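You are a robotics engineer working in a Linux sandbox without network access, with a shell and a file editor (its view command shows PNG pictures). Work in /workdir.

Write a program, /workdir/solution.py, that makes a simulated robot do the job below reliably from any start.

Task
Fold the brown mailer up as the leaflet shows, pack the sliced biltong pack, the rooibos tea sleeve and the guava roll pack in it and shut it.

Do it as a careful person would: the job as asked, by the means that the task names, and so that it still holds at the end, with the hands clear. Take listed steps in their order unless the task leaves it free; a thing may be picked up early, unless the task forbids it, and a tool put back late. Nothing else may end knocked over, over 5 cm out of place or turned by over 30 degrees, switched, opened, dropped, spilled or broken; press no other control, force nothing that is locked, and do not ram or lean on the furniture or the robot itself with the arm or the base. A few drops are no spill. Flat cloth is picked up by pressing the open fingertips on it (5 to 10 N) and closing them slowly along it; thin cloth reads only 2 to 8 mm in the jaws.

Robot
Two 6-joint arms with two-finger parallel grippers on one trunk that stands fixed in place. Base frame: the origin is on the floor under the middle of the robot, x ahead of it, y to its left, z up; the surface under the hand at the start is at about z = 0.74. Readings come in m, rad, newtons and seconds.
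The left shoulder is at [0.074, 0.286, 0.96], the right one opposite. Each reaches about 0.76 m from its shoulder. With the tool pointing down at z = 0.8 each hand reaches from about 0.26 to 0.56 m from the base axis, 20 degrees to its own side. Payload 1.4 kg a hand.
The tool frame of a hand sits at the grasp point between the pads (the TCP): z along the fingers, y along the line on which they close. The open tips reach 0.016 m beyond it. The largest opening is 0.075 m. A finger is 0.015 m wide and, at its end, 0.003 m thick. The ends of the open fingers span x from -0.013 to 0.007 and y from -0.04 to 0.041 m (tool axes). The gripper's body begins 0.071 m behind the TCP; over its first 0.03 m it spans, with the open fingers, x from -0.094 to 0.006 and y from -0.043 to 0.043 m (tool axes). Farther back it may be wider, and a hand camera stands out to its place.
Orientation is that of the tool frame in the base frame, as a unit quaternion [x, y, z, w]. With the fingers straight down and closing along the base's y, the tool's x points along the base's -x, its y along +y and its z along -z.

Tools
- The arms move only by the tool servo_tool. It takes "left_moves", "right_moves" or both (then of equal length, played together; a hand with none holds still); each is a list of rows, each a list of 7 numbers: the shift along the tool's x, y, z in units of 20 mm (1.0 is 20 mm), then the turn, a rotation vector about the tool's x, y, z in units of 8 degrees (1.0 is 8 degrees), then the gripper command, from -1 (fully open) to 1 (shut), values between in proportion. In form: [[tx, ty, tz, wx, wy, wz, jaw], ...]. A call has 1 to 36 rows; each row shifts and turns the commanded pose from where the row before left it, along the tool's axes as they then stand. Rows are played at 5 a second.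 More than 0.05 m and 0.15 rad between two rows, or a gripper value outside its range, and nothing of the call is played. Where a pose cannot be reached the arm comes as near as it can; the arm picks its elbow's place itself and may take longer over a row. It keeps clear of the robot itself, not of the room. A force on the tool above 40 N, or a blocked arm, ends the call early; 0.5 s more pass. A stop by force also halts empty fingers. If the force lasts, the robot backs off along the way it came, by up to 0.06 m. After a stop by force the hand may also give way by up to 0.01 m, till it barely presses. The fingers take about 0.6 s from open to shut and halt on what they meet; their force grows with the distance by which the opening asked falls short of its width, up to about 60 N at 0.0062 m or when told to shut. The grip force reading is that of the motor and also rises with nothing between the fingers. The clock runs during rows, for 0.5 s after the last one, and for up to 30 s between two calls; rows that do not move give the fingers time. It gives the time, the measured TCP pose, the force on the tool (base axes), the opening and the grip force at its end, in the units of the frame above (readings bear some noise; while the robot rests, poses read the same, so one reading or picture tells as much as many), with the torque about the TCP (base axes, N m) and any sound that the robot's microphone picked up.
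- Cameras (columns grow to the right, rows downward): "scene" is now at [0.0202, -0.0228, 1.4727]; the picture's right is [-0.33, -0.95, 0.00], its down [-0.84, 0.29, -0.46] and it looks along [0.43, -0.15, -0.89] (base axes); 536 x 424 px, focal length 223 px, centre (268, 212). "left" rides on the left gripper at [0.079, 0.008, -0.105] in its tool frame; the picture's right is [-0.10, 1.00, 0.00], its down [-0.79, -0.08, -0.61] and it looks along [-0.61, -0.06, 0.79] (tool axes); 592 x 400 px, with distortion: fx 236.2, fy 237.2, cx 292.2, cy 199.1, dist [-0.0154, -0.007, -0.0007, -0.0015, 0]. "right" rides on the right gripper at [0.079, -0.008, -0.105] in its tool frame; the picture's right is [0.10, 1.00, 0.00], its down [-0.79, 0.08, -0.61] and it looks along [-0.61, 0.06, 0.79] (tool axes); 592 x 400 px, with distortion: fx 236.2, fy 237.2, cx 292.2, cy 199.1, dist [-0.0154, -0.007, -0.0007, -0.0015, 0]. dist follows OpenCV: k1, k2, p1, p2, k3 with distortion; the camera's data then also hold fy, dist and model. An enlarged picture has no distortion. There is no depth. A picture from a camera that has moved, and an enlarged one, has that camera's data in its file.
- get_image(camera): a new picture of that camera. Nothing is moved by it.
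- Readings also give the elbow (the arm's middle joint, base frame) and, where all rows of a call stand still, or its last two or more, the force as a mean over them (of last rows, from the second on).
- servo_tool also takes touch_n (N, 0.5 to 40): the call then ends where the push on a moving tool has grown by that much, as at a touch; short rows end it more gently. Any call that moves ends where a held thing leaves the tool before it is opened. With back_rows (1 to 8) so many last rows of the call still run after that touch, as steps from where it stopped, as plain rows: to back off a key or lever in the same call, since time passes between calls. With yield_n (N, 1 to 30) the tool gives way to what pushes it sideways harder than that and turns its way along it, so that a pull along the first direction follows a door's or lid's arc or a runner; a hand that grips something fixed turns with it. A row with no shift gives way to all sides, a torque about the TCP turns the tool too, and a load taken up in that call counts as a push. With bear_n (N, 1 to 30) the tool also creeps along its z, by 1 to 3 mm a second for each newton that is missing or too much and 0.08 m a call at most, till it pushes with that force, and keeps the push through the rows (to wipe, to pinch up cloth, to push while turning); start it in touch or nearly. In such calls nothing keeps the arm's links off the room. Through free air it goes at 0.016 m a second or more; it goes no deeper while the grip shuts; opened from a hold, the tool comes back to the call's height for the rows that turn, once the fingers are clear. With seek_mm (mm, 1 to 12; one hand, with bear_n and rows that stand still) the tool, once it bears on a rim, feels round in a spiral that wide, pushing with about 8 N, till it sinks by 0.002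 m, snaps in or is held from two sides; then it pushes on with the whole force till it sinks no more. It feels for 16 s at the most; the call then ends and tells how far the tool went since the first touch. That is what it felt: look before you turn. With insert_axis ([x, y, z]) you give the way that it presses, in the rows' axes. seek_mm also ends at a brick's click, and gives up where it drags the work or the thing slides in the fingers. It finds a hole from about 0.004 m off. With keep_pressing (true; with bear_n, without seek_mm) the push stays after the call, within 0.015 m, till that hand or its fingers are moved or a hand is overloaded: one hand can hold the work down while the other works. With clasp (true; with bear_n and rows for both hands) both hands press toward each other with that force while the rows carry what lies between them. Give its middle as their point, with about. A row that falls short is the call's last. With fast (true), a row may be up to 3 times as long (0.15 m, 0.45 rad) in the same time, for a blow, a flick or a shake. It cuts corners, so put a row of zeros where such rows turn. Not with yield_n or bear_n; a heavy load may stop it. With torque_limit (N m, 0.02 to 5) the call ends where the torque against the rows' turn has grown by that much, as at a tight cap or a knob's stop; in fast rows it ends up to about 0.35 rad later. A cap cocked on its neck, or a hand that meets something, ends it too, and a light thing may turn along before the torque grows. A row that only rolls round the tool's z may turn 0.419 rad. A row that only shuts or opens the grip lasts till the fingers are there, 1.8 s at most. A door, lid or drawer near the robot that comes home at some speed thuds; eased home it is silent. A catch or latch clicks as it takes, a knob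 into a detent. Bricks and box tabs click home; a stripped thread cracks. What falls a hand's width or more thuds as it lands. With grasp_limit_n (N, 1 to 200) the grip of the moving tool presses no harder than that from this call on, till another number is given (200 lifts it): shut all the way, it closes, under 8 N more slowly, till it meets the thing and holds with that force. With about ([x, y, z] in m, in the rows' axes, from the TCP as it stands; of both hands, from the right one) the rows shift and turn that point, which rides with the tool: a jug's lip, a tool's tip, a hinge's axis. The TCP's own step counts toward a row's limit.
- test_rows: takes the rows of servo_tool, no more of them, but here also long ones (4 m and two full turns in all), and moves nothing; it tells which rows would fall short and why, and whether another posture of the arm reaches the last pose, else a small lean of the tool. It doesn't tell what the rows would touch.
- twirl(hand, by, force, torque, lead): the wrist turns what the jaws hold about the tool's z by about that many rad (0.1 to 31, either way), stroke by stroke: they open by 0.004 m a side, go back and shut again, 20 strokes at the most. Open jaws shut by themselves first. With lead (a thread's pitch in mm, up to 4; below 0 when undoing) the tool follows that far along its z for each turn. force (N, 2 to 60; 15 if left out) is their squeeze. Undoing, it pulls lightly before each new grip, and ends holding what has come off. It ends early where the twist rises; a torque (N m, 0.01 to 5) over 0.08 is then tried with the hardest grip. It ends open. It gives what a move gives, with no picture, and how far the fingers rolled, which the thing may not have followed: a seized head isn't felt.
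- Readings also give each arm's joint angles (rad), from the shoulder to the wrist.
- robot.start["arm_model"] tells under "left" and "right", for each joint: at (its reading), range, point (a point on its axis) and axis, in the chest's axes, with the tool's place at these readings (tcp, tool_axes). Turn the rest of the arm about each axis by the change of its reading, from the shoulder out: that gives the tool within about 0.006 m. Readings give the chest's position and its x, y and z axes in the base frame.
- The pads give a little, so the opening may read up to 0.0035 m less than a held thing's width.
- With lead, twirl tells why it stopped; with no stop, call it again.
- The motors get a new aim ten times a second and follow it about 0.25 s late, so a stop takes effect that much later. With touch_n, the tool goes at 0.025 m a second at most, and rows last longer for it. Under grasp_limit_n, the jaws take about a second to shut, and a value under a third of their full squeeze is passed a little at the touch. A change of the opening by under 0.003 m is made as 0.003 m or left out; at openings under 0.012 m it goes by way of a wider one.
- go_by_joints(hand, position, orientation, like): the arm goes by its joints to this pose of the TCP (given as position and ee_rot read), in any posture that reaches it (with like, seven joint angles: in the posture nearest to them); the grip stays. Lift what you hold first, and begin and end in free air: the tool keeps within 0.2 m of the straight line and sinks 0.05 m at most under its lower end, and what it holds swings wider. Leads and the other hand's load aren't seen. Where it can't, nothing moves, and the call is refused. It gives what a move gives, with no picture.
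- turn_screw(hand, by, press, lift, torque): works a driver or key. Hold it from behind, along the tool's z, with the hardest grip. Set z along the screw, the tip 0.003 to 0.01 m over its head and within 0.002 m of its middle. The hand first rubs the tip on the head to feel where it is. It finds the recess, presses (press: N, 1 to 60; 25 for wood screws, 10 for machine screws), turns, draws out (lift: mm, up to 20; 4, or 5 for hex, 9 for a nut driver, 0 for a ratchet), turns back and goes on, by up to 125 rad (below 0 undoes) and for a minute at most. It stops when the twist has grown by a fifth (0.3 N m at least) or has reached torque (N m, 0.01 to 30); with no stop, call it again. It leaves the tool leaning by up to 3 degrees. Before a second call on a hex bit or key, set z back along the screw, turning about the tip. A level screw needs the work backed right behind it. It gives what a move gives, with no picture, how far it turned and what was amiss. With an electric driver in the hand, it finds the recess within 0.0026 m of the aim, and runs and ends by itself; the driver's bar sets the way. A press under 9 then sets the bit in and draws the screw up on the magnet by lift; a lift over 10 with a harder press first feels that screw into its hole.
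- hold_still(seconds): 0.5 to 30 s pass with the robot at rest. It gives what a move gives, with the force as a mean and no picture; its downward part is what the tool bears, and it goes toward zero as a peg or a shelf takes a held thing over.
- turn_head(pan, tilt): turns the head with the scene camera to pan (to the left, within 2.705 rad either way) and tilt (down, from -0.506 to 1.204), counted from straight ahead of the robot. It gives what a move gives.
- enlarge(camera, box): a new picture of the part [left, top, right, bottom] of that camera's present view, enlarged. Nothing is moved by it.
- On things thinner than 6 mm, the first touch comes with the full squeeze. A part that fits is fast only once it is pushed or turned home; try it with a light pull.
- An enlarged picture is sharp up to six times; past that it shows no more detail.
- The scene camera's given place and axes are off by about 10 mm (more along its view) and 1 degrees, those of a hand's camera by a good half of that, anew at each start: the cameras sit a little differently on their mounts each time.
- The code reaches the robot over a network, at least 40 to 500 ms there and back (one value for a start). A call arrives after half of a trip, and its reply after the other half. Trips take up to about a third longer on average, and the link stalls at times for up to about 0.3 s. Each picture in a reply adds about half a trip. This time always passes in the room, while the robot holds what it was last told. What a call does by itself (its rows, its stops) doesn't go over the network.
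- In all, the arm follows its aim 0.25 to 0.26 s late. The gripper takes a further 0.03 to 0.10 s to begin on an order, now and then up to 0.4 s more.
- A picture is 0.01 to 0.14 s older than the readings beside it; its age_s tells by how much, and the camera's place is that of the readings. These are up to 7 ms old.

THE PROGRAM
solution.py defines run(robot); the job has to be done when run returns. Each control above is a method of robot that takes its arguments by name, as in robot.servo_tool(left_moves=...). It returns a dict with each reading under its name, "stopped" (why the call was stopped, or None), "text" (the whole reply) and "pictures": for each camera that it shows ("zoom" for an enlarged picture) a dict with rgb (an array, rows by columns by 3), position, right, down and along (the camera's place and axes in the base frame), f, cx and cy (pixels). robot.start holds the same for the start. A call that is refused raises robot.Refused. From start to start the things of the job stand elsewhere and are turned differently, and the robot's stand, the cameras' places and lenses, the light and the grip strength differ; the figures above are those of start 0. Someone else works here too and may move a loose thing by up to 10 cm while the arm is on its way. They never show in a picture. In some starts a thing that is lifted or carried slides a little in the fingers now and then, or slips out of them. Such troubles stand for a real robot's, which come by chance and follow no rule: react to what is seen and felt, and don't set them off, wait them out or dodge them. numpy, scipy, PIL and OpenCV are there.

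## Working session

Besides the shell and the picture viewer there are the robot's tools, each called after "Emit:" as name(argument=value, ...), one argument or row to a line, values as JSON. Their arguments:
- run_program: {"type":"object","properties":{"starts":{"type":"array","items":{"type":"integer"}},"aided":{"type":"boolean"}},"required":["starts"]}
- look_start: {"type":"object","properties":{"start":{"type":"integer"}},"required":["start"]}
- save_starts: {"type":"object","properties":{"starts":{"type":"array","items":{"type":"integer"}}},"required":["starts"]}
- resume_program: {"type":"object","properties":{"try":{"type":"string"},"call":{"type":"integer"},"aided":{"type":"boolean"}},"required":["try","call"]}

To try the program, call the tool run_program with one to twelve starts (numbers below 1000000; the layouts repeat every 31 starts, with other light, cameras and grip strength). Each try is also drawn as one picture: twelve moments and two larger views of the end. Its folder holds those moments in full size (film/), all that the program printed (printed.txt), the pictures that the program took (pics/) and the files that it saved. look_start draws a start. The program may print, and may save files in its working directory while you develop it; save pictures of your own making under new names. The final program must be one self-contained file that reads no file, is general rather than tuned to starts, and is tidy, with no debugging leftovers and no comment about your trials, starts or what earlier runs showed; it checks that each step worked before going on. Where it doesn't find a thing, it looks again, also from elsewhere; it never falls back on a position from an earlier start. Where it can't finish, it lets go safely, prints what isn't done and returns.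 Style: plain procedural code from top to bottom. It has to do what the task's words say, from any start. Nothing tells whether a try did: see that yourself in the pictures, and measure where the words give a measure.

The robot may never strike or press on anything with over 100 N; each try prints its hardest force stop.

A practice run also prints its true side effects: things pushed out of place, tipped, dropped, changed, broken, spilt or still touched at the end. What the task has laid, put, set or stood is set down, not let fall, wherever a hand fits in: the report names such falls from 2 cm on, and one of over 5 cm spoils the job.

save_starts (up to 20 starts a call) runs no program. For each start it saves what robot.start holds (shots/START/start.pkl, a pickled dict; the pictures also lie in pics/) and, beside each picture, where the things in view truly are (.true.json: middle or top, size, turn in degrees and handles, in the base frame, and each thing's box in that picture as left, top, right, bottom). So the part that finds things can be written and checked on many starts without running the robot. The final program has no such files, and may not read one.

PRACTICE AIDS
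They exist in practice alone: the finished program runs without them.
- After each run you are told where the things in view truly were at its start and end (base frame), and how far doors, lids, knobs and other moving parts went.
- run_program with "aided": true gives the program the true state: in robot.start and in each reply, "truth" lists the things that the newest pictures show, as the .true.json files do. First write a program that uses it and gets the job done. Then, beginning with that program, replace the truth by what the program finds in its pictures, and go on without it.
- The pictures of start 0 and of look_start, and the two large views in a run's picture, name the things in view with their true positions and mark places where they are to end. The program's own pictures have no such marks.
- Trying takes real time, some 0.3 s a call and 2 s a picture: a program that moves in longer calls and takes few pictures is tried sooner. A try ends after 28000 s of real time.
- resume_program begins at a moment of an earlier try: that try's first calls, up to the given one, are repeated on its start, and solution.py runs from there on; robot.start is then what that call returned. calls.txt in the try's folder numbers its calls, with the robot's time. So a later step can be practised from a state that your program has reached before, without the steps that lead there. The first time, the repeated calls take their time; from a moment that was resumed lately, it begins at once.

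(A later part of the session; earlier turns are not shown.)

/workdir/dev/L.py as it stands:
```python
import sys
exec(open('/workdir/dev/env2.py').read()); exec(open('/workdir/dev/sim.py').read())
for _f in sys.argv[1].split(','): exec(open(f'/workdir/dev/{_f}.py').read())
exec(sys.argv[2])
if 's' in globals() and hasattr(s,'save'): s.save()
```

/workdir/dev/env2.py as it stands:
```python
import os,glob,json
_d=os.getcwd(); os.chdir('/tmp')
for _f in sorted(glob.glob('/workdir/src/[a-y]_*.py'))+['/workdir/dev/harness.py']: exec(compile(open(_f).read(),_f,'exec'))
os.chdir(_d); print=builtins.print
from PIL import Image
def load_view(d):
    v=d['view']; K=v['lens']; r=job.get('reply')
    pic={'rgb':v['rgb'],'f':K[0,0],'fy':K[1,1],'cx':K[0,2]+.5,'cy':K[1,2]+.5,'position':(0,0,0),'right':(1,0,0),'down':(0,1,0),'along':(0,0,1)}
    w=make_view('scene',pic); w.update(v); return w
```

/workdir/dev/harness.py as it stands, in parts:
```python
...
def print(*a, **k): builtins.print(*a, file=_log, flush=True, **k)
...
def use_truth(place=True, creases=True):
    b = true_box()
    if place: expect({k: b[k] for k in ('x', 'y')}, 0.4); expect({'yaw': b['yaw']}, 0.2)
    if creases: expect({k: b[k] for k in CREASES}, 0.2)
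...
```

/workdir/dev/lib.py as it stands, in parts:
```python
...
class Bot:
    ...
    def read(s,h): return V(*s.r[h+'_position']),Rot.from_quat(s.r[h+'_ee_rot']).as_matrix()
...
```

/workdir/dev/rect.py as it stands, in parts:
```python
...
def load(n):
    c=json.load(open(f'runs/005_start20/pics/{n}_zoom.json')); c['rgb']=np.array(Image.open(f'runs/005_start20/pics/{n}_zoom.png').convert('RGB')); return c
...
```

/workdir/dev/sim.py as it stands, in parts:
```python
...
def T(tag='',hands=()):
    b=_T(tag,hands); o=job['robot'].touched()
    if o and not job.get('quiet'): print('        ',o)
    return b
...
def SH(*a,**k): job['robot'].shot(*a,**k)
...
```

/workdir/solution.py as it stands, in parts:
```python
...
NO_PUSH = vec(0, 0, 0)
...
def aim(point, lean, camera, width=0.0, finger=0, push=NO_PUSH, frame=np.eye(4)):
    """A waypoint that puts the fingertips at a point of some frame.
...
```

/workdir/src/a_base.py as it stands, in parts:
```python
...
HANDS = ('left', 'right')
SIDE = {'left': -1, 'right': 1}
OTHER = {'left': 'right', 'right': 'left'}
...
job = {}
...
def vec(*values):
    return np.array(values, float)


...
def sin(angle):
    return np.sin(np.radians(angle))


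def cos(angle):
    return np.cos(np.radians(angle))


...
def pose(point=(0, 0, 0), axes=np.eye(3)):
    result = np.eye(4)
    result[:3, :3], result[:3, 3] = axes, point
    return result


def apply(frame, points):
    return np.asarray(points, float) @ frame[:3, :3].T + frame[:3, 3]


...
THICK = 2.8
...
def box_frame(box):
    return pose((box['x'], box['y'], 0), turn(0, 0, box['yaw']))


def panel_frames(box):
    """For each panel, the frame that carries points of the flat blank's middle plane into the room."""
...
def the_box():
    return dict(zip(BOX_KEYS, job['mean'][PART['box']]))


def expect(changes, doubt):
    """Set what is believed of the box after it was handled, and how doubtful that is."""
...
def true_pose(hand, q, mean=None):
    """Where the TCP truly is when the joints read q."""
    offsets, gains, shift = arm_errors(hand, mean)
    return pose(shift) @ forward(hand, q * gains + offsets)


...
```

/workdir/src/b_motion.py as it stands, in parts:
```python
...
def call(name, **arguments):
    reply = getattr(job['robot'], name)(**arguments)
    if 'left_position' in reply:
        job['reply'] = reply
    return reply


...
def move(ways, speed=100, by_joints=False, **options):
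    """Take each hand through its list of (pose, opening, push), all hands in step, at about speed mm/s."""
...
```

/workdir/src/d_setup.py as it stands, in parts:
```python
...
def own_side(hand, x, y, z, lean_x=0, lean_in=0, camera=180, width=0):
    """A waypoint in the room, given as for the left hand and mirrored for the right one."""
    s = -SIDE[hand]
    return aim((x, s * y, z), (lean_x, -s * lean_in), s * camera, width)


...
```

View /workdir/pics/m.png

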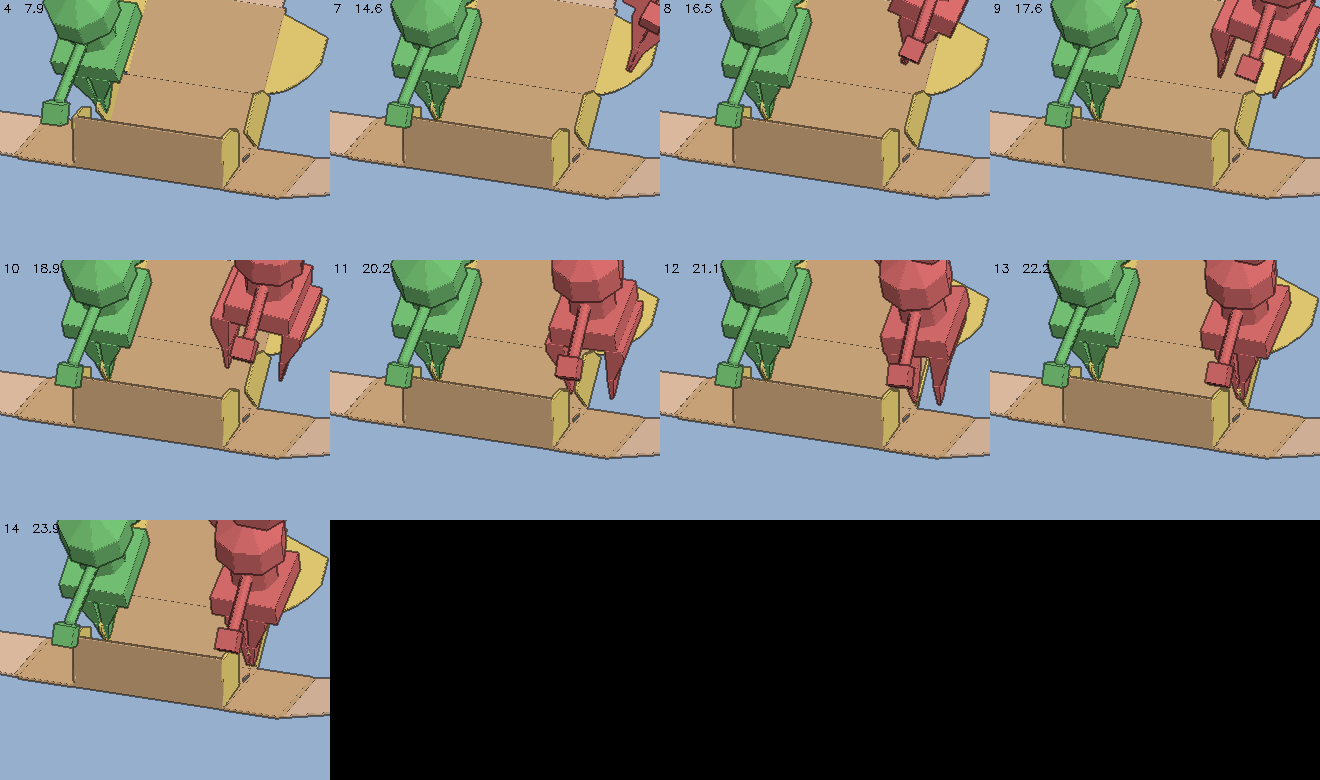

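```bash
cd /workdir; cat > src/e_fold.py <<'EOF'


# ---------------------------------------------------------------- poses at the box

def shaped(angles):
    """The panels' frames in the box's frame, with some creases at other angles than they now are."""
    return panel_frames({**the_box(), 'x': 0, 'y': 0, 'yaw': 0, **angles})


def at_box(point, lean=(0, 0), width=0.0, finger=0, push=(0, 0, 0), camera=270):
    """A waypoint in the box's frame.  With the usual camera bearing, finger is -1 on the right and 1 on the left."""
    return aim(point, lean, camera, width, finger, push, box_frame(the_box()))


def outward(hand):
    return 90 - 90 * SIDE[hand]


def inward(hand):
    return 90 + 90 * SIDE[hand]


def eased(waypoint, back=0.0, up=0.0, width=None):
    """A waypoint without its push, drawn back along the fingers and raised."""
    frame = pose((0, 0, up)) @ waypoint[0] @ pose((0, 0, -back))
    return frame, waypoint[1] if width is None else float(width), NO_PUSH


def here(hand):
    return true_pose(hand, job[hand]['q']), job[hand]['width'], NO_PUSH


def reaching(y):
    """How far a hand leans forward to reach so far back on the blank."""
    return np.interp(the_box()['x'] + y, (405, 495, 560), (0, 14, 32))


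def holding(hand, x, y, push):
    """Shut fingers pressing the card down."""
    return at_box((x, y, THICK), (-20 * SIDE[hand], reaching(y) + 4), push=push)


def go_to(targets, height=60):
    """Take hands up from where they are and across to points above their targets."""
    def above(waypoint):
        return eased(waypoint, up=max(0, height - apply(waypoint[0], (0, 0, 16))[2]))
    move({hand: [here(hand), above(here(hand)), above(target)] for hand, target in targets.items()}, 250, by_joints=True)


def grip(hand, ready, depth=55):
    """Come along the fingers to a pose and shut them hard."""
    go_to({hand: eased(ready, depth)}, 100)
    move({hand: [eased(ready, depth), ready, eased(ready, width=0)]}, 100, grasp_limit_n=200)
    T('pinched', [hand])


def let_go(hand, width=36, depth=55):
    move({hand: [eased(here(hand), width=width)] * 2 + [eased(here(hand), depth, width=width)]}, 100)


# ---------------------------------------------------------------- starting the creases

def pad_on_edge(hand, crease, panel, point, angle, gap, push):
    """The pad of the open hand's outer finger at the end of a panel; the push is along the panel, off it and down."""
    s = SIDE[hand]
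    frame = shaped({crease: angle})[panel]
    tip = apply(frame, (s * (point[0] + gap), point[1], -THICK / 2))
    force = -s * push[0] * frame[:3, 0] + push[1] * frame[:3, 2] - vec(0, 0, push[2])
    return at_box(tip, (-9 * s, reaching(point[1])), 45, -s, force)


def lift_edge(hand, crease, panel, point, resists, press, top):
    """Raise a flat panel by the friction of a pad pressed against its end, far enough to leave a gap under it."""
    s, other = SIDE[hand], OTHER[hand]

    def pad(angle, gap, *push):
        return pad_on_edge(hand, crease, panel, point, angle, gap, push or (0, 0, 0))
    held = holding(other, -45 * s, point[1], (s * press / 2, 0, -12))
    go_to({other: held, hand: pad(0, 8)}, 90)
    move({other: [eased(held, up=4), held], hand: [eased(pad(0, 8), up=8), eased(pad(0, 8), up=3)]}, 100)
    move({hand: [pad(0, 7, 0, 0, 2), pad(0, -2, press, 0, 2), pad(0, -2, press, 0, 0)]
          + [pad(angle, -2, press, resists * min(1, angle / 10), 0) for angle in np.linspace(0, top, 7)[1:]]}, 40)
    T('lifted', [hand])
    move({hand: [pad(top, 0), pad(0.8 * top, 18)]}, 80)


def behind_edge(hand, panel, point, angles, gap=0.0, force=0.0):
    """Shut fingertips under the end of a raised panel or, once that is steep, against its outer face."""
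    s = SIDE[hand]
    frame = shaped(angles)[panel]
    slope = 90 + np.degrees(np.arctan2(-frame[0, 0], s * frame[2, 0]))
    steep = max(slope, 55)
    tip = (apply(frame, (s * point[0], point[1], -THICK / 2))
           - np.interp(slope, (15, 90), (9, 15)) * vec(s * cos(steep), 0, sin(steep))
           + (3 + gap) * vec(s * sin(steep), 0, -cos(steep)))
    tip[2] = max(tip[2], 2.5)
    lean = np.interp(slope, (20, 90, 170), (32, 20, 10))
    forward_lean = max(reaching(point[1]), np.interp(slope, (20, 60), (0, 22)) if the_box()['back'] > 45 else 0)
    return at_box(tip, (-s * lean, forward_lean), push=force * (frame[:3, 2] - vec(s * max(0, cos(slope)), 0, 0)))


def crease_back_ear(hand):
    """Lay a back ear over onto its wall, so that it stands up when let go."""
    ear = hand + ' back ear'
    lift_edge(hand, ear, ear, (157, 90), 1.5, 4.6, 54)
    T('let go'); use_truth()
    start = the_box()[ear]

    def behind(angle, gap=0.0, force=0.0):
        return behind_edge(hand, ear, (157, 90), {ear: angle}, gap, force)
    ready = behind(start, 12)
    move({hand: [eased(ready, 15), eased(ready, 5)]}, 100)
    move({hand: [ready] + [behind(angle, 0, min(2, (angle - start) / 10)) for angle in np.linspace(start, 178, 10)]
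          + [behind(178, 0, 3)]}, 70)
    move({hand: [behind(angle) for angle in (165, 135, 105)] + [eased(behind(85, 10), up=25)]}, 150)
    expect({ear: 90}, 8)
    T(ear); use_truth()


def start_side(hand):
    lift_edge(hand, hand + ' top', hand + ' inner', (253.6, 0), 1.9, 5.5, 56)
    T('side'); use_truth()


# ---------------------------------------------------------------- the front wall

def on_back_ear(hand, lean, angle, width=0.0, moment=0.0, down=0.0):
    """A firm grip on a back ear; lean is that of the fingers with the wall flat, moment that for the wall's crease."""
    flat = aim((SIDE[hand] * 100, 61.5 + 38, THICK / 2 + 24), (0, lean), 270)[0]
    tool = shaped({'back': angle})['back'] @ np.linalg.inv(shaped({'back': 0})['back']) @ flat
    frame = box_frame(the_box())
    moment += down * (tool[1, 3] - 61.5) / 1000
    return frame @ tool, float(width), np.r_[0, 0, -down, frame[:3, 0] * moment]


def behind_front(angle, gap=0.0, force=0.0):
    """The right hand's shut fingertips under the front wall's edge or, once that is steep, against its outer face."""
    frame = shaped({'front': angle})['front']
    steep = max(angle, 58)
    tip = (apply(frame, (25, -133, -THICK / 2)) - np.interp(angle, (15, 90), (11, 15)) * vec(0, -cos(steep), sin(steep))
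           + (3 + gap) * vec(0, -sin(steep), -cos(steep)))
    return at_box(tip, (-22, np.interp(angle, (30, 90, 170), (30, 10, 0))), camera=outward('right'),
                  push=force * (frame[:3, 2] + vec(0, max(0, cos(angle)), 0)))


def crease_front_wall():
    """Press the front wall down over the floor and keep it there a while, so that it stands up when let go."""
    grip('left', on_back_ear('left', 28, 0, 36))
    lifted = eased(on_back_ear('left', 28, 0), up=10)
    expect({'x': 445, 'y': FY, 'yaw': -90}, 3)
    move({'left': [lifted, eased(on_back_ear('left', 28, -4), up=42)]}, 80); T('lifted', ['left']); SH(-20)
    ready = behind_front(20, 22)
    go_to({'right': ready}, 70)
    move({'right': [ready, behind_front(20)]}, 80); T('under', ['right']); SH(-20)
    move({'left': [on_back_ear('left', 28, 0)]}, 60)
    let_go('left'); T('rest'); SH(-20)
    held = holding('left', -25, -15, (0, -1, -14))
    go_to({'left': held}, 90)
    move({'left': [eased(held, up=25), held], 'right': [behind_front(20), behind_front(20, 0, 3.5)]}, 60); T('held', HANDS); SH(-20)
    move({'right': [behind_front(angle, 0, 4) for angle in np.linspace(20, 85, 6)] + [behind_front(60), behind_front(35, 5)]}, 70); T('stage 1', HANDS); SH(-20)
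    use_truth()
    held = holding('left', -25, 42, (0, -2, -14))
    move({'left': [eased(here('left'), up=10), eased(held, up=10), held]}, 100)
    move({'right': [behind_front(angle, 0, min(4.3, (angle - 40) / 10)) for angle in np.linspace(40, 150, 9)]
          + [behind_front(152, 0, 8), at_box((25, -13, 31), (-22, 0), push=(0, 4, -20), camera=outward('right'))]}, 60); T('stage 2', HANDS); SH(-20)
    for _ in range(HOLD):
        call('hold_still', seconds=30); T('hold')
    move({'right': [behind_front(angle) for angle in (150, 130, 105)] + [eased(behind_front(80, 10), up=25)]}, 120); T('front'); SH(-20)
    use_truth()
FY, HOLD = 50, 2


def on_front_wall(hand, angle, width=0.0, down=0.0):
    """A firm grip on the front wall."""
    s = SIDE[hand]
    return at_box((s * 45, -61.5 - 34 * cos(angle), 34 * sin(angle)), (-22 * s, 90 - angle), width,
                  push=(0, 0, -down), camera=outward(hand))


def round_front_ear(hand, angle, gap=0.0, force=0.0):
    """The open hand's far finger on the outer face of a front ear."""
    s, ear = SIDE[hand], hand + ' front ear'
    frame = shaped({ear: angle})[ear]
    tip = apply(frame, (s * 138, -85, -THICK / 2 - gap - np.interp(angle, (0, 90, 170), (8, 4, 0))))
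    return at_box(tip, (-32 * s, 0), 70, s, force * frame[:3, 2], inward(hand))


def crease_front_ear(hand):
    """While the other hand holds the front wall, swing its ear round and pinch the two together."""
    s, ear, other = SIDE[hand], hand + ' front ear', OTHER[hand]
    grip(other, on_front_wall(other, the_box()['front'], 36), 60)
    move({other: [on_front_wall(other, 89, down=8)]}, 60)
    expect({'front': 89}, 2)
    start = the_box()[ear]
    ready = round_front_ear(hand, start, 18)
    go_to({hand: ready}, 100)
    move({hand: [eased(ready, up=70), ready]}, 100)
    pinch = at_box((s * 66, -60, 24), (-32 * s, 0), 6, camera=inward(hand))
    move({hand: [round_front_ear(hand, angle, 0, 1.7) for angle in np.linspace(start, 150, 9)] + [pinch] * 3},
         70, grasp_limit_n=10); T('pinch', [hand]); SH(-90, 50)
    move({hand: [eased(pinch, width=20)] * 2 + [round_front_ear(hand, angle, 4) for angle in (150, 125, 100, 75)]
          + [eased(round_front_ear(hand, 70, 8), up=70)]}, 120)
    expect({ear: 90}, 8); T(ear); use_truth()


def fold_front_ears():
    move({'left': [eased(here('left'), up=90)]}, 150)
    crease_front_ear('left')
    let_go('right'); use_truth()
    crease_front_ear('right')
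    expect({'x': NX, 'y': NY, 'yaw': -90}, 3)
    move({'left': [on_front_wall('left', 89)]}, 100)
    let_go('left'); T('carried'); use_truth()
NX, NY = 355, 20


# ---------------------------------------------------------------- the back wall and the sides

def raise_back_wall():
    """Turn the back wall upright hand over hand by its ears; the left hand is left holding it."""
    holder = None
    for hand, end in (('left', 28), ('right', 55), ('left', 87)):
        start = the_box()['back']
        lean = 5 - start
        grip(hand, on_back_ear(hand, lean, start, 36))
        if holder:
            let_go(holder)
        move({hand: [on_back_ear(hand, lean, angle, 0, 0.25 * min(1, (angle + 5) / 20), 6)
                     for angle in np.linspace(start, end, 5)]}, 60)
        expect({'back': end}, 2); T('turned', [hand]); SH(-70); use_truth()
        holder = hand
    return lean


def on_side(hand, outer, bend, width=0.0, force=0.0):
    """The leading finger on the outer face of a side's inner wall, with the side raised and its end bent over."""
    s = SIDE[hand]
    frame = shaped({hand + ' outer': outer, hand + ' top': bend / 2, hand + ' inner': bend / 2})[hand + ' inner']
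    tip = apply(frame, (s * np.interp(bend, (25, 90), (238, 231)), -4, -THICK / 2 - np.interp(bend, (0, 90), (4, 0))))
    return at_box(tip, (-s * np.interp(bend, (0, 90, 150), (24, 10, 0)), 22), width, s, force * frame[:3, 2])


def roll(hand):
    s = SIDE[hand]
    outer, top, inner = (f'{hand} {name}' for name in ('outer', 'top', 'inner'))
    start = the_box()

    def behind(angle, gap=0.0, force=0.0):
        return behind_edge(hand, inner, (253.6, 0), {outer: angle, top: start[top] + 5 * force,
                                                     inner: start[inner] + 4 * force}, gap, force)
    ready = behind(start[outer], 12)
    go_to({hand: eased(ready, 15)}, 100)
    move({hand: [eased(ready, 15), eased(ready, 5)]}, 100)
    move({hand: [ready] + [behind(angle, 0, min(1.2, (angle - start[outer]) / 10)) for angle in np.linspace(start[outer], 60, 7)]}, 90); T('60', HANDS); SH(-70)
    move({hand: [on_side(hand, 75, 22, 0, 1.2), on_side(hand, 90, 25, 0, 2)]}, 90); T('90', HANDS); SH(-70)
    for bends in ((35, 50), (70, 90), (110, 130), (145, 160)):
        move({hand: [on_side(hand, 90, b, np.interp(b, (25, 50, 110, 130, 160), (0, 72, 66, 52, 30)), 2.8) for b in bends]}, 70); T('bend', HANDS); SH(-70)
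    squeeze = at_box((s * 99.7, -4, 28), (0, 22), 0)
    move({hand: [squeeze, squeeze]}, 60, grasp_limit_n=20); T('squeezed', HANDS); SH(-70)
    move({hand: [at_box((s * 99.7, -4, 22), (0, 22), 0, push=(0, 0, -20))]}, 40); T('pulled', HANDS); SH(-70)
    let_go(hand); T('free', HANDS)


def hold_back(lean, angle):
    frame, width, push = on_back_ear('left', lean, angle, 0, 0.25, 12)
    push[3:] += box_frame(the_box())[:3, 1] * 0.4
    move({'left': [(frame, width, push)]}, 60); T('hold', ['left'])
EOF
python dev/L.py g2 "s=local(x=400,y=30,yaw=-90,sets={'left back ear':90,'right back ear':90,'right top':7,'right inner':5,'left top':7,'left inner':5}); HOLD=0; crease_front_wall(); fold_front_ears()" ; cat dev/g2.py
```

```text
[2] pinched (400,30,-90.2) Lt=7 Li=5 Lbe=90 Rt=7 Ri=5 Rbe=89 | l tip[-100.1   98.6   23.7] e[-0.2 -0.1 -1.6] F[-1.7 -4.5  1. ] w2.2
         L:pad>Lbackear:52
[3] lifted (445,53,-90.6) tilt(8, 34) back=-2 Lt=7 Li=5 Lbe=82 Rt=7 Ri=5 Rbe=89 Rw=2 | l tip[-99.7  99.9  63.4] e[-1.3 -0.  -1.3] F[-2.4 -7.5 -0.3] w2.6
         L:pad>Lbackear:65
[5] under (443,53,-91.1) tilt(9, 42) back=-2 Lt=7 Li=5 Lbe=82 Rt=7 Ri=5 Rbe=90 | r tip[  30.6 -123.7   13.5] e[ 0.1 -0.2  0.1] F[ 0.8 -1.1 -3.2] w0.0
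         L:finger>Lbackear:18 L:pad>Lbackear:66 R:finger>front:0
[7] rest (456,51,-89.6) Lt=7 Li=5 Lbe=90 Rt=7 Ri=5 Rbe=90
         L:finger>Lbackear:25 L:pad>Lbackear:51 R:tip>front:1
[9] held (456,51,-89.6) Lt=7 Li=5 Lbe=90 Rt=7 Ri=5 Rbe=90 | l tip[-33.  -37.7   4. ] e[ -8.2 -11.6   1.4] F[-2.  -0.3 20.9] w-0.1 | r tip[  16.  -107.9   39.9] e[-8.7 27.1 25.3] F[ 0.3 -0.7 -2.8] w0.0
         L:tip>floor:18
[10] stage 1 (456,51,-89.6) Lt=7 Li=5 Lbe=90 Rt=7 Ri=5 Rbe=90 | l tip[-32.4 -37.6   4. ] e[ -7.7 -11.5   1.4] F[-2.  -0.3 20.7] w-0.1 | r tip[  25.1 -133.3   25.4] e[ 0.1 -1.3 -1.3] F[-0.7  0.6  2.8] w-0.0
         L:tip>floor:18
[12] stage 2 (456,51,-89.6) Lt=7 Li=5 Lbe=90 Rt=7 Ri=5 Rbe=90 | l tip[-27.9  37.6   4.9] e[-2.7 -4.1  2.2] F[-0.7  2.1 18.8] w-0.2 | r tip[42.8 -7.4  4. ] e[ 16.8   5.3 -26.6] F[ 4.1 -8.2 12.2] w0.0
         L:tip>floor:18 R:pad>floor:3 R:tip>floor:9
[13] front (456,51,-89.6) Lt=7 Li=5 Lbe=90 Rt=7 Ri=5 Rbe=90
         L:tip>floor:16 R:pad>floor:3 R:tip>floor:8
  IK [15] right -29.9 [  79.2   62.   139.5 -117.8  -64.9   81.9]
  LIMIT 15 {'right': (np.float64(0.6), array([ 74.2,  56.9, 133.7, -87.3, -53.6,  75.5]))}
  IK [16] right -37.0 [  79.2   86.7  121.9 -124.9  -64.9   81.9]
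  LIMIT 16 {'right': (np.float64(0.6), array([ 79.4,  67.1, 137.2, -87.3, -65.3,  82.2]))}
[16] pinched (456,51,-89.5) Lt=7 Li=5 Lbe=90 Rt=7 Ri=5 Rbe=90 | r tip[ 95.8 -33.6  44.1] e[ 30.6  67.2 110.7] F[30.8 19.7 62.2] w0.0
         L:camera>R:body:22 L:camera>R:finger:25 L:tip>floor:19 R:body>front:45 R:body>Rfrontear:12 R:finger>front:14 R:finger>Rfrontear:14 R:forearm>plate:321 R:forearm>table:126
[20] pinch (456,52,-89.5) Lt=7 Li=5 Lbe=90 Rt=7 Ri=5 Rbe=90 | l tip[-65.4 -59.8  24. ] e[-0.2  0.1 -0. ] F[ 0.3 -5.4  2.5] w6.0
         R:body>front:58 R:forearm>plate:112 R:forearm>table:33 R:tip>floor:17 R:tip>front:8
[21] left front ear (456,52,-89.5) Lt=7 Li=5 Lbe=90 Rt=7 Ri=5 Rbe=90
  IK [23] left -57.2 [ -74.2   72.5  157.1 -145.1   60.8  -81. ]
  LIMIT 23 {'left': (np.float64(0.7), array([-74.3,  73.2, 157.6, -87.2,  61.2, -81.3]))}
  IK [24] left -60.1 [ -74.2   96.8  135.8 -148.    60.8  -81. ]
  LIMIT 24 {'left': (np.float64(0.7), array([-61. ,  90.2, 132.2, -87.2,  47.5, -78.9]))}
[24] pinched (457,50,-89.5) Lt=7 Li=5 Lfe=2 Lbe=90 Rt=7 Ri=5 Rbe=90 | l tip[-112.6  -58.6   43.1] e[-10.6  64.3 163.7] F[-29.5  14.5 100.6] w0.0
         L:body>front:73 L:body>R:finger:24 L:camera>table:145 L:finger>front:39 L:finger>Lfrontear:13 L:forearm>plate:507 L:forearm>table:444 L:pad>front:70 L:pad>Lfrontear:51 L:tip>front:63 L:tip>Lfrontear:119
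  IK [28] right -0.2 [  24.8   37.9  118.3    9.3   28.9 -118.1]
  LIMIT 28 {'right': (np.float64(0.7), array([  24. ,   41. ,  113.4,   12.1,   28.7, -117.2]))}
[28] pinch (467,45,-89.2) Lt=7 Li=5 Lbe=90 Rt=7 Ri=5 Rbe=90 | r tip[ 59.  -72.1  23.9] e[ 0.4  0.3 -0.1] F[ 1.5 -5.4  2.3] w6.0
         L:body>front:107 L:body>table:147 L:forearm>plate:211 L:forearm>table:43 L:tip>floor:22 L:tip>front:14 L:wrist>R:body:35 L:wrist>R:finger:14
  IK [29] right 0.4 [  24.3   38.2  117.6   10.    29.  -117.5]
  LIMIT 29 {'right': (np.float64(0.7), array([  24.4,   37.6,  118. ,    9.6,   28.6, -117.2]))}
[29] right front ear (467,45,-89.2) Lt=7 Li=5 Lbe=90 Rt=7 Ri=5 Rbe=90
[31] carried (467,45,-89.2) Lt=7 Li=5 Lbe=90 Rt=7 Ri=5 Rbe=90
def walls():
    hold_floor('left', 20); swing_wall('right', 'back'); let_go_of_ear('right', 'back', 50); T('back'); use_truth()
    hold_floor('left', -20); swing_wall('right', 'front'); use_truth()
```

```bash
cd /workdir; python - <<'EOF'
s=open('src/e_fold.py').read()
a=s.index("    move({'left': [lifted, eased"); b=s.index("    held = holding('left', -25, -15")
s=s[:a]+"""    move({'left': [lifted, eased(on_back_ear('left', 28, -6), up=40)]}, 80); T('lifted', ['left']); SH(-20)
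    under = at_box((25, -122, 4), (-22, 30), camera=outward('right'))
    ready = at_box((25, -152, 12), (-22, 30), camera=outward('right'))
    go_to({'right': ready}, 70)
    move({'right': [ready, under]}, 80); T('under', ['right']); SH(-20)
    move({'left': [eased(on_back_ear('left', 28, -4), up=14)]}, 60); T('lowered')
    let_go('left'); T('rest'); SH(-20)
"""+s[b:]
s=s.replace("'right': [behind_front(20), behind_front(20, 0, 3.5)]}","'right': [under, behind_front(20, 0, 3.5)]}")
open('src/e_fold.py','w').write(s)
EOF
echo > dev/g2.py
python dev/L.py g2 "s=local(x=400,y=30,yaw=-90,sets={'left back ear':90,'right back ear':90,'right top':7,'right inner':5,'left top':7,'left inner':5}); HOLD=0; crease_front_wall(); fold_front_ears()"
```

```text
[2] pinched (400,30,-90.2) Lt=7 Li=5 Lbe=90 Rt=7 Ri=5 Rbe=89 | l tip[-100.1   98.6   23.7] e[-0.2 -0.1 -1.6] F[-1.7 -4.5  1. ] w2.2
         L:pad>Lbackear:52
[3] lifted (446,53,-90.7) tilt(8, 37) back=-2 Lt=7 Li=5 Lbe=83 Rt=7 Ri=5 Rbe=89 | l tip[-100.3  100.3   60.3] e[-1.5  0.5 -1. ] F[-2.6 -8.  -0.4] w1.8
         L:finger>Lbackear:12 L:pad>Lbackear:65
[5] under (445,53,-91.1) tilt(9, 42) Lt=7 Li=5 Lbe=83 Rt=7 Ri=5 Rbe=90 | r tip[  30.8 -122.2    3. ] e[ 0.8 -0.4 -0.9] F[ 4.2 -2.9  3.1] w-0.0
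         L:finger>Lbackear:17 L:pad>Lbackear:60 R:finger>front:0 R:knuckle>plate:57
[6] lowered (447,52,-90.2) tilt(5, 23) Lt=7 Li=5 Lbe=87 Rt=7 Ri=5 Rbe=90
         L:finger>Lbackear:16 L:pad>Lbackear:68 R:finger>front:0 R:tip>front:1
[7] rest (459,52,-89.4) Lt=7 Li=5 Lbe=89 Rt=7 Ri=5 Rbe=90
         L:pad>Lbackear:6 R:tip>front:0 R:tip>table:1
[9] held (459,52,-89.4) Lt=7 Li=5 Lbe=90 Rt=7 Ri=5 Rbe=90 | l tip[-32.2 -41.4   4. ] e[ -8.1 -11.7   1.4] F[-1.9 -0.3 20.8] w-0.1 | r tip[  16.2 -111.5   40.1] e[-8.8 27.1 25.5] F[ 0.3 -0.7 -2.7] w0.0
         L:tip>floor:18
[10] stage 1 (459,52,-89.4) Lt=7 Li=5 Lbe=90 Rt=7 Ri=5 Rbe=90 | l tip[-31.7 -41.2   4. ] e[ -7.6 -11.6   1.4] F[-2.  -0.3 20.7] w-0.1 | r tip[  25.3 -137.1   25.4] e[ 0.1 -1.3 -1.3] F[-0.7  0.6  2.8] w-0.0
         L:tip>floor:18
[12] stage 2 (459,52,-89.4) Lt=7 Li=5 Lbe=90 Rt=7 Ri=5 Rbe=90 | l tip[-27.8  37.6   4.9] e[-2.7 -4.1  2.3] F[-0.8  2.  18.9] w-0.2 | r tip[42.7 -7.3  4. ] e[ 16.7   5.4 -26.6] F[ 4.1 -8.5 12.2] w0.0
         L:tip>floor:18 R:pad>floor:3 R:tip>floor:9
[13] front (459,52,-89.4) Lt=7 Li=5 Lbe=90 Rt=7 Ri=5 Rbe=90
         L:tip>floor:16 R:pad>floor:3 R:tip>floor:8
  IK [15] right -29.6 [  78.4   61.9  139.5 -117.5  -64.    81.7]
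  LIMIT 15 {'right': (np.float64(0.6), array([ 73.5,  56.9, 133.5, -87.3, -52.8,  75.3]))}
  IK [16] right -36.7 [  78.4   86.7  121.9 -124.6  -64.    81.7]
  LIMIT 16 {'right': (np.float64(0.6), array([ 78.6,  67. , 137.2, -87.3, -64.3,  82. ]))}
[16] pinched (459,52,-89.3) Lt=7 Li=5 Lbe=90 Rt=7 Ri=5 Rbe=90 | r tip[ 98.3 -37.6  44.1] e[ 33.2  63.4 111.1] F[34.1 15.6 65.2] w0.0
         L:camera>R:body:21 L:camera>R:finger:14 L:tip>floor:19 R:body>front:39 R:body>Rfrontear:18 R:finger>front:19 R:finger>Rfrontear:14 R:forearm>plate:229 R:forearm>table:68
[20] pinch (459,53,-89.3) Lt=7 Li=5 Lbe=90 Rt=7 Ri=5 Rbe=90 | l tip[-65.3 -60.   23.9] e[-0.2  0.1 -0. ] F[ 0.3 -5.4  2.4] w6.0
         R:body>front:56 R:forearm>plate:122 R:forearm>table:34 R:tip>floor:20 R:tip>front:9
[21] left front ear (459,53,-89.3) Lt=7 Li=5 Lbe=90 Rt=7 Ri=5 Rbe=90
  IK [23] left -56.5 [ -73.2   72.1  156.9 -144.4   60.1  -80.9]
  LIMIT 23 {'left': (np.float64(0.7), array([-73.4,  72.8, 157.4, -87.2,  60.5, -81.2]))}
  IK [24] left -59.6 [ -73.2   96.5  135.7 -147.5   60.1  -80.9]
  LIMIT 24 {'left': (np.float64(0.7), array([-60.3,  90. , 131.9, -87.2,  47. , -78.8]))}
[24] pinched (485,39,-89.1) Lt=7 Li=5 Lbe=90 Rt=7 Ri=5 Rbe=90 | l tip[-91.6 -72.3  40.3] e[ 19.4  73.9 161.1] F[-35.2  16.9 101.6] w0.0
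         L:body>R:finger:50 L:body>table:99 L:camera>table:184 L:finger>front:39 L:finger>table:25 L:forearm>plate:329 L:forearm>table:228 L:knuckle>table:134 L:pad>front:185 L:pad>Lfrontear:46 L:tip>front:162 L:tip>Lfrontear:126 L:wrist>R:body:52
  IK [28] right 0.3 [  24.6   38.6  117.    10.3   29.  -117.6]
  LIMIT 28 {'right': (np.float64(0.8), array([  23.8,   41.6,  111.9,   13.1,   28.8, -117.1]))}
[28] pinch (485,39,-89.1) Lt=7 Li=5 Lbe=90 Rt=7 Ri=5 Rbe=90 | r tip[ 51.9 -85.3  23.9] e[ 0.4  0.3 -0.1] F[ 1.5 -5.5  2.3] w6.0
         L:body>table:157 L:forearm>plate:193 L:forearm>table:13 L:knuckle>table:77 L:tip>front:24 L:wrist>R:body:46 L:wrist>R:finger:10
  IK [29] right 0.9 [  24.1   38.9  116.2   11.    29.1 -117. ]
  LIMIT 29 {'right': (np.float64(0.7), array([  24.2,   38.3,  116.6,   10.6,   28.8, -117.2]))}
[29] right front ear (485,39,-89.1) Lt=7 Li=5 Lbe=90 Rt=7 Ri=5 Rbe=90
[31] carried (485,39,-89.1) Lt=7 Li=5 Lbe=90 Rt=7 Ri=5 Rbe=90
```

```bash
cd /workdir; ls shots | tr '\n' ' '; ls shots/0 shots/0/pics; python - <<'EOF'
import json,glob
d=json.load(open(glob.glob('/workdir/shots/0/pics/*scene*.true.json')[0]))
print(type(d)); 
for t in (d if isinstance(d,list) else d['things']): print({k:v for k,v in t.items() if k in ('name','centre','size','yaw')} if 'wall' not in t['name'] and 'ear' not in t['name'] else '',end='')
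EOF
```

```text
0 1 10 11 12 13 14 15 16 17 18 19 2 20 21 22 23 24 25 26 27 28 29 3 30 4 5 6 7 8 9 shots/0:
pics
start.pkl

shots/0/pics:
000_left.json
000_left.png
000_left.true.json
000_right.json
000_right.png
000_right.true.json
000_scene.json
000_scene.png
000_scene.true.json
<class 'dict'>
{'name': 'brown mailer', 'centre': [0.308, -0.052, 0.741], 'size': [0.206, 0.123, 0.003], 'yaw': -102.0}{'name': 'sliced biltong pack', 'centre': [0.455, 0.271, 0.748], 'size': [0.14, 0.056, 0.017], 'yaw': 92.0}{'name': 'brown mailer inside', 'size': [0.162, 0.096], 'yaw': -102.0}{'name': 'rooibos tea sleeve', 'centre': [0.233, -0.474, 0.749], 'size': [0.125, 0.054, 0.018], 'yaw': -103.0}{'name': 'guava roll pack', 'centre': [0.523, -0.303, 0.748], 'size': [0.115, 0.044, 0.017], 'yaw': 61.0}
```

```bash
cd /workdir; python - <<'EOF'
s=open('src/e_fold.py').read()
a=s.index("    grip('left', on_back_ear('left', 28, 0, 36))"); b=s.index("    held = holding('left', -25, -15")
s=s[:a]+"""    grip('left', on_back_ear('left', 14, 0, 36))
    turn_back_wall('left', 14, 0, 36)
    expect({'x': FX, 'y': FY, 'yaw': -90}, 3)
    move({'left': [on_back_ear('left', 14, 25), on_back_ear('left', 14, 12)]}, 80); T('carried', ['left']); SH(-20)
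    let_go('left'); T('rest'); SH(-20)
    under = behind_front(20)
    ready = behind_front(20, 18)
    go_to({'right': ready}, 70)
    move({'right': [ready, under]}, 80); T('under', ['right']); SH(-20)
"""+s[b:]
s=s.replace("FY, HOLD = 50, 2","FX, FY, HOLD = 455, 30, 2")
s=s.replace("def behind_front(","""def turn_back_wall(hand, lean, start, end):
    move({hand: [on_back_ear(hand, lean, angle, 0, 0.25 * min(1, (angle - start + 5) / 20), 6)
                 for angle in np.linspace(start, end, 5)]}, 60)
    expect({'back': end}, 2); T('turned', [hand]); SH(-70)


def behind_front(""",1)
s=s.replace("(-22 * s, 90 - angle), width,","(-32 * s, 90 - angle), width,")
a=s.index("def crease_front_ear"); b=s.index("    start = the_box()[ear]",a)
s=s[:a]+'''def take_front_wall(hand):
    grip(hand, on_front_wall(hand, the_box()['front'], 36), 60)
    move({hand: [on_front_wall(hand, 89, down=8)]}, 60)
    expect({'front': 89}, 2)


def crease_front_ear(hand):
    """While the other hand holds the front wall, swing its ear round and pinch the two together."""
    s, ear = SIDE[hand], hand + ' front ear'
'''+s[b:]
a=s.index("def fold_front_ears"); b=s.index("NX, NY =")
s=s[:a]+'''def fold_front_ears():
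    take_front_wall('right')
    move({'left': [eased(here('left'), 90)]}, 150)
    crease_front_ear('left')
    take_front_wall('left')
    let_go('right', depth=70); use_truth()
    crease_front_ear('right')
    expect({'x': NX, 'y': NY, 'yaw': -90}, 3)
    move({'right': [own_side('right', 380, 230, 130)]}, 250, by_joints=True)
    move({'left': [on_front_wall('left', 89), on_front_wall('left', 89, down=4)]}, 100); T('carried'); use_truth()
'''+s[b:]
a=s.index("    holder = None"); b=s.index("    return lean")
s=s[:a]+'''    for hand, end in (('right', 48), ('left', 87)):
        start = the_box()['back']
        lean = min(4 - start, -50 if hand == 'left' else 0)
        grip(hand, on_back_ear(hand, lean, start, 36))
        let_go(OTHER[hand])
        turn_back_wall(hand, lean, start, end); use_truth()
'''+s[b:]
open('src/e_fold.py','w').write(s)
EOF
python dev/L.py g2 "s=local(x=400,y=30,yaw=-90,sets={'left back ear':90,'right back ear':90,'right top':7,'right inner':5,'left top':7,'left inner':5}); HOLD=0; crease_front_wall(); fold_front_ears(); raise_back_wall()" | cut -c1-330 | sed 's/Lt=7 Li=5 //; s/Rt=7 Ri=5 //'
```

```text
[2] pinched (401,31,-90.1) Lbe=90 Rbe=89 | l tip[-100.    98.5   23.2] e[-0.9  0.1 -2.2] F[-2.  -5.7  0.4] w2.4
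         L:pad>Lbackear:52
[3] turned (380,37,-90.8) back=24 Lbe=92 Rbe=90 | l tip[-99.6  88.1  33.2] e[-5.2 -8.8 -9.5] F[1.1 3.2 1.7] w2.6
         L:finger>Lbackear:15 L:pad>Lbackear:53
[4] carried (450,30,-89.9) tilt(13, 27) back=10 Lbe=87 Rbe=90 | l tip[-100.7   99.5   31.7] e[-1.1  0.3 -1. ] F[-2.8 -7.1  0.4] w2.7
         L:finger>Lbackear:17 L:pad>Lbackear:65
[5] rest (448,31,-89.8) tilt(9, 10) back=10 Lbe=89 Rbe=90
         L:pad>Lbackear:6
[7] under (454,32,-90.0) tilt(11, 12) back=11 Lbe=90 Rbe=90 | r tip[  26.9 -125.4   13.3] e[-0.1 -0.5 -0.1] F[ 0.7 -1.2 -3.5] w-0.0
         R:tip>front:0
[9] held (463,34,-88.5) front=14 back=10 Lbe=90 Rbe=90 | l tip[-24.3 -24.2   4.3] e[-2.4 -1.6  1.6] F[-0.2  1.3 18.5] w-0.2 | r tip[  26.  -133.3   15.2] e[0.5 1.2 1.8] F[ 0.5 -5.3 -4.9] w-0.2
         L:tip>floor:16 R:tip>front:6
[10] stage 1 (467,34,-87.9) front=38 back=10 Lbe=90 Rbe=90 | l tip[-24.7 -27.6   4.3] e[-2.7 -1.2  1.5] F[-1.   1.9 18.1] w-0.2 | r tip[  24.4 -135.5   25.5] e[ 0.1 -1.2 -1.2] F[-0.6  0.7  2.9] w0.0
         L:tip>floor:36 R:tip>front:10
[12] stage 2 (471,34,-86.4) front=143 back=10 Lfe=-5 Lbe=90 Rfe=-5 Rbe=90 | l tip[-27.   35.1   5.1] e[-3.  -3.2  2.4] F[-1.   2.4 18.8] w-0.2 | r tip[ 24.1 -21.6  36.9] e[-0.4 -3.6  5.8] F[  4.8 -14.   22.7] w-0.2
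         floor>Lfrontear:108 floor>Rfrontear:108 Louter>Lfrontear:10 L:camera>front:7 L:tip>floor:24 L:wrist>R:wrist:2 Router>Rfrontear:10 R:tip>front:21
[13] front (472,34,-86.4) front=74 back=10 Lbe=90 Rbe=90
         floor>Lfrontear:106 floor>Rfrontear:106 Louter>Lfrontear:8 L:tip>floor:23 L:wrist>R:wrist:1 Router>Rfrontear:8 R:tip>front:21
[15] pinched (472,34,-88.6) front=74 back=10 Lbe=90 Rbe=90 | r tip[ 45.1 -70.3  31.6] e[-2.5 -0.2 -1.1] F[ 1.6 -2.4  1.4] w2.6
         L:tip>floor:22 R:pad>front:54
[20] pinch (467,22,-87.0) front=91 back=10 Lfe=169 Lbe=90 Rbe=90 | l tip[-83.8 -59.4  21.7] e[-5.9 -3.4 -2.1] F[-3.  -6.6  4.3] w6.6
         L:pad>front:11 L:pad>Lfrontear:6 L:tip>floor:23 L:tip>Lfrontear:2 R:finger>front:18 R:pad>front:61
[21] left front ear (467,22,-86.9) front=91 back=10 Lfe=88 Lbe=90 Rbe=90
         L:pad>front:13 L:pad>Lfrontear:4 R:pad>front:53
[23] pinched (467,23,-86.9) front=91 back=10 Lfe=87 Lbe=90 Rbe=90 | l tip[-43.6 -61.1  32.2] e[ 0.  -0.2 -1.8] F[-2.1 -3.7  0.9] w2.7
         L:pad>front:52 R:pad>front:53
[28] pinch (458,32,-85.9) front=91 back=10 Lfe=87 Lbe=90 Rfe=172 Rbe=90 | r tip[ 78.2 -59.4  22.7] e[ 5.2 -3.7 -1.2] F[ 2.9 -6.8  4. ] w6.5
         L:finger>front:14 L:pad>front:56 R:pad>front:52 R:pad>Rfrontear:6 R:tip>Rfrontear:3
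[29] right front ear (458,32,-86.0) front=91 back=10 Lfe=87 Lbe=90 Rfe=90 Rbe=90
         L:pad>front:53 R:pad>front:7 R:pad>Rfrontear:4
[31] carried (351,27,-89.7) tilt(4, 4) front=86 back=10 Lfe=87 Lbe=90 Rfe=89 Rbe=90
         L:finger>front:24 L:pad>front:53
[33] pinched (349,28,-89.6) tilt(3, 4) front=87 back=9 Lfe=87 Lbe=90 Rfe=89 Rbe=90 | r tip[100.1  94.9  28.6] e[-0.6 -1.6 -2.8] F[-1.3  1.1  1.4] w2.7
         L:pad>front:53 R:pad>Rbackear:52
[35] turned (346,25,-89.3) tilt(2, 2) front=73 back=41 Lfe=87 Lbe=90 Rfe=89 Rbe=90 | r tip[99.9 73.2 46. ] e[ 1.4 -0.1  0.4] F[-3.2  6.   5.6] w2.7
         L:pad>front:6 R:camera>Rfrontear:8 R:finger>Rbackear:33 R:pad>Rbackear:65
[37] pinched (345,26,-89.4) tilt(2, 2) front=74 back=41 lid=-2 Lfe=87 Lbe=90 Rfe=91 Rbe=90 | l tip[-99.9  73.4  42.4] e[-0.1 -1.2 -2.1] F[0.5 2.3 1.7] w2.7
         L:body>lid:0 L:pad>Lbackear:51 R:camera>Rfrontear:7 R:pad>Rbackear:51
[39] turned (292,29,-90.1) front=73 back=53 Lfe=87 Lbe=91 Rfe=89 Rbe=90 | l tip[-100.    79.8   32.1] e[ -3.2 -11.7  -8. ] F[2.6 4.  2.9] w2.7
         L:body>lid:0 L:finger>Lbackear:18 L:pad>back:19 L:pad>Lbackear:52 L:tip>back:11 R:camera>Rfrontear:5 R:pad>Rbackear:6
```

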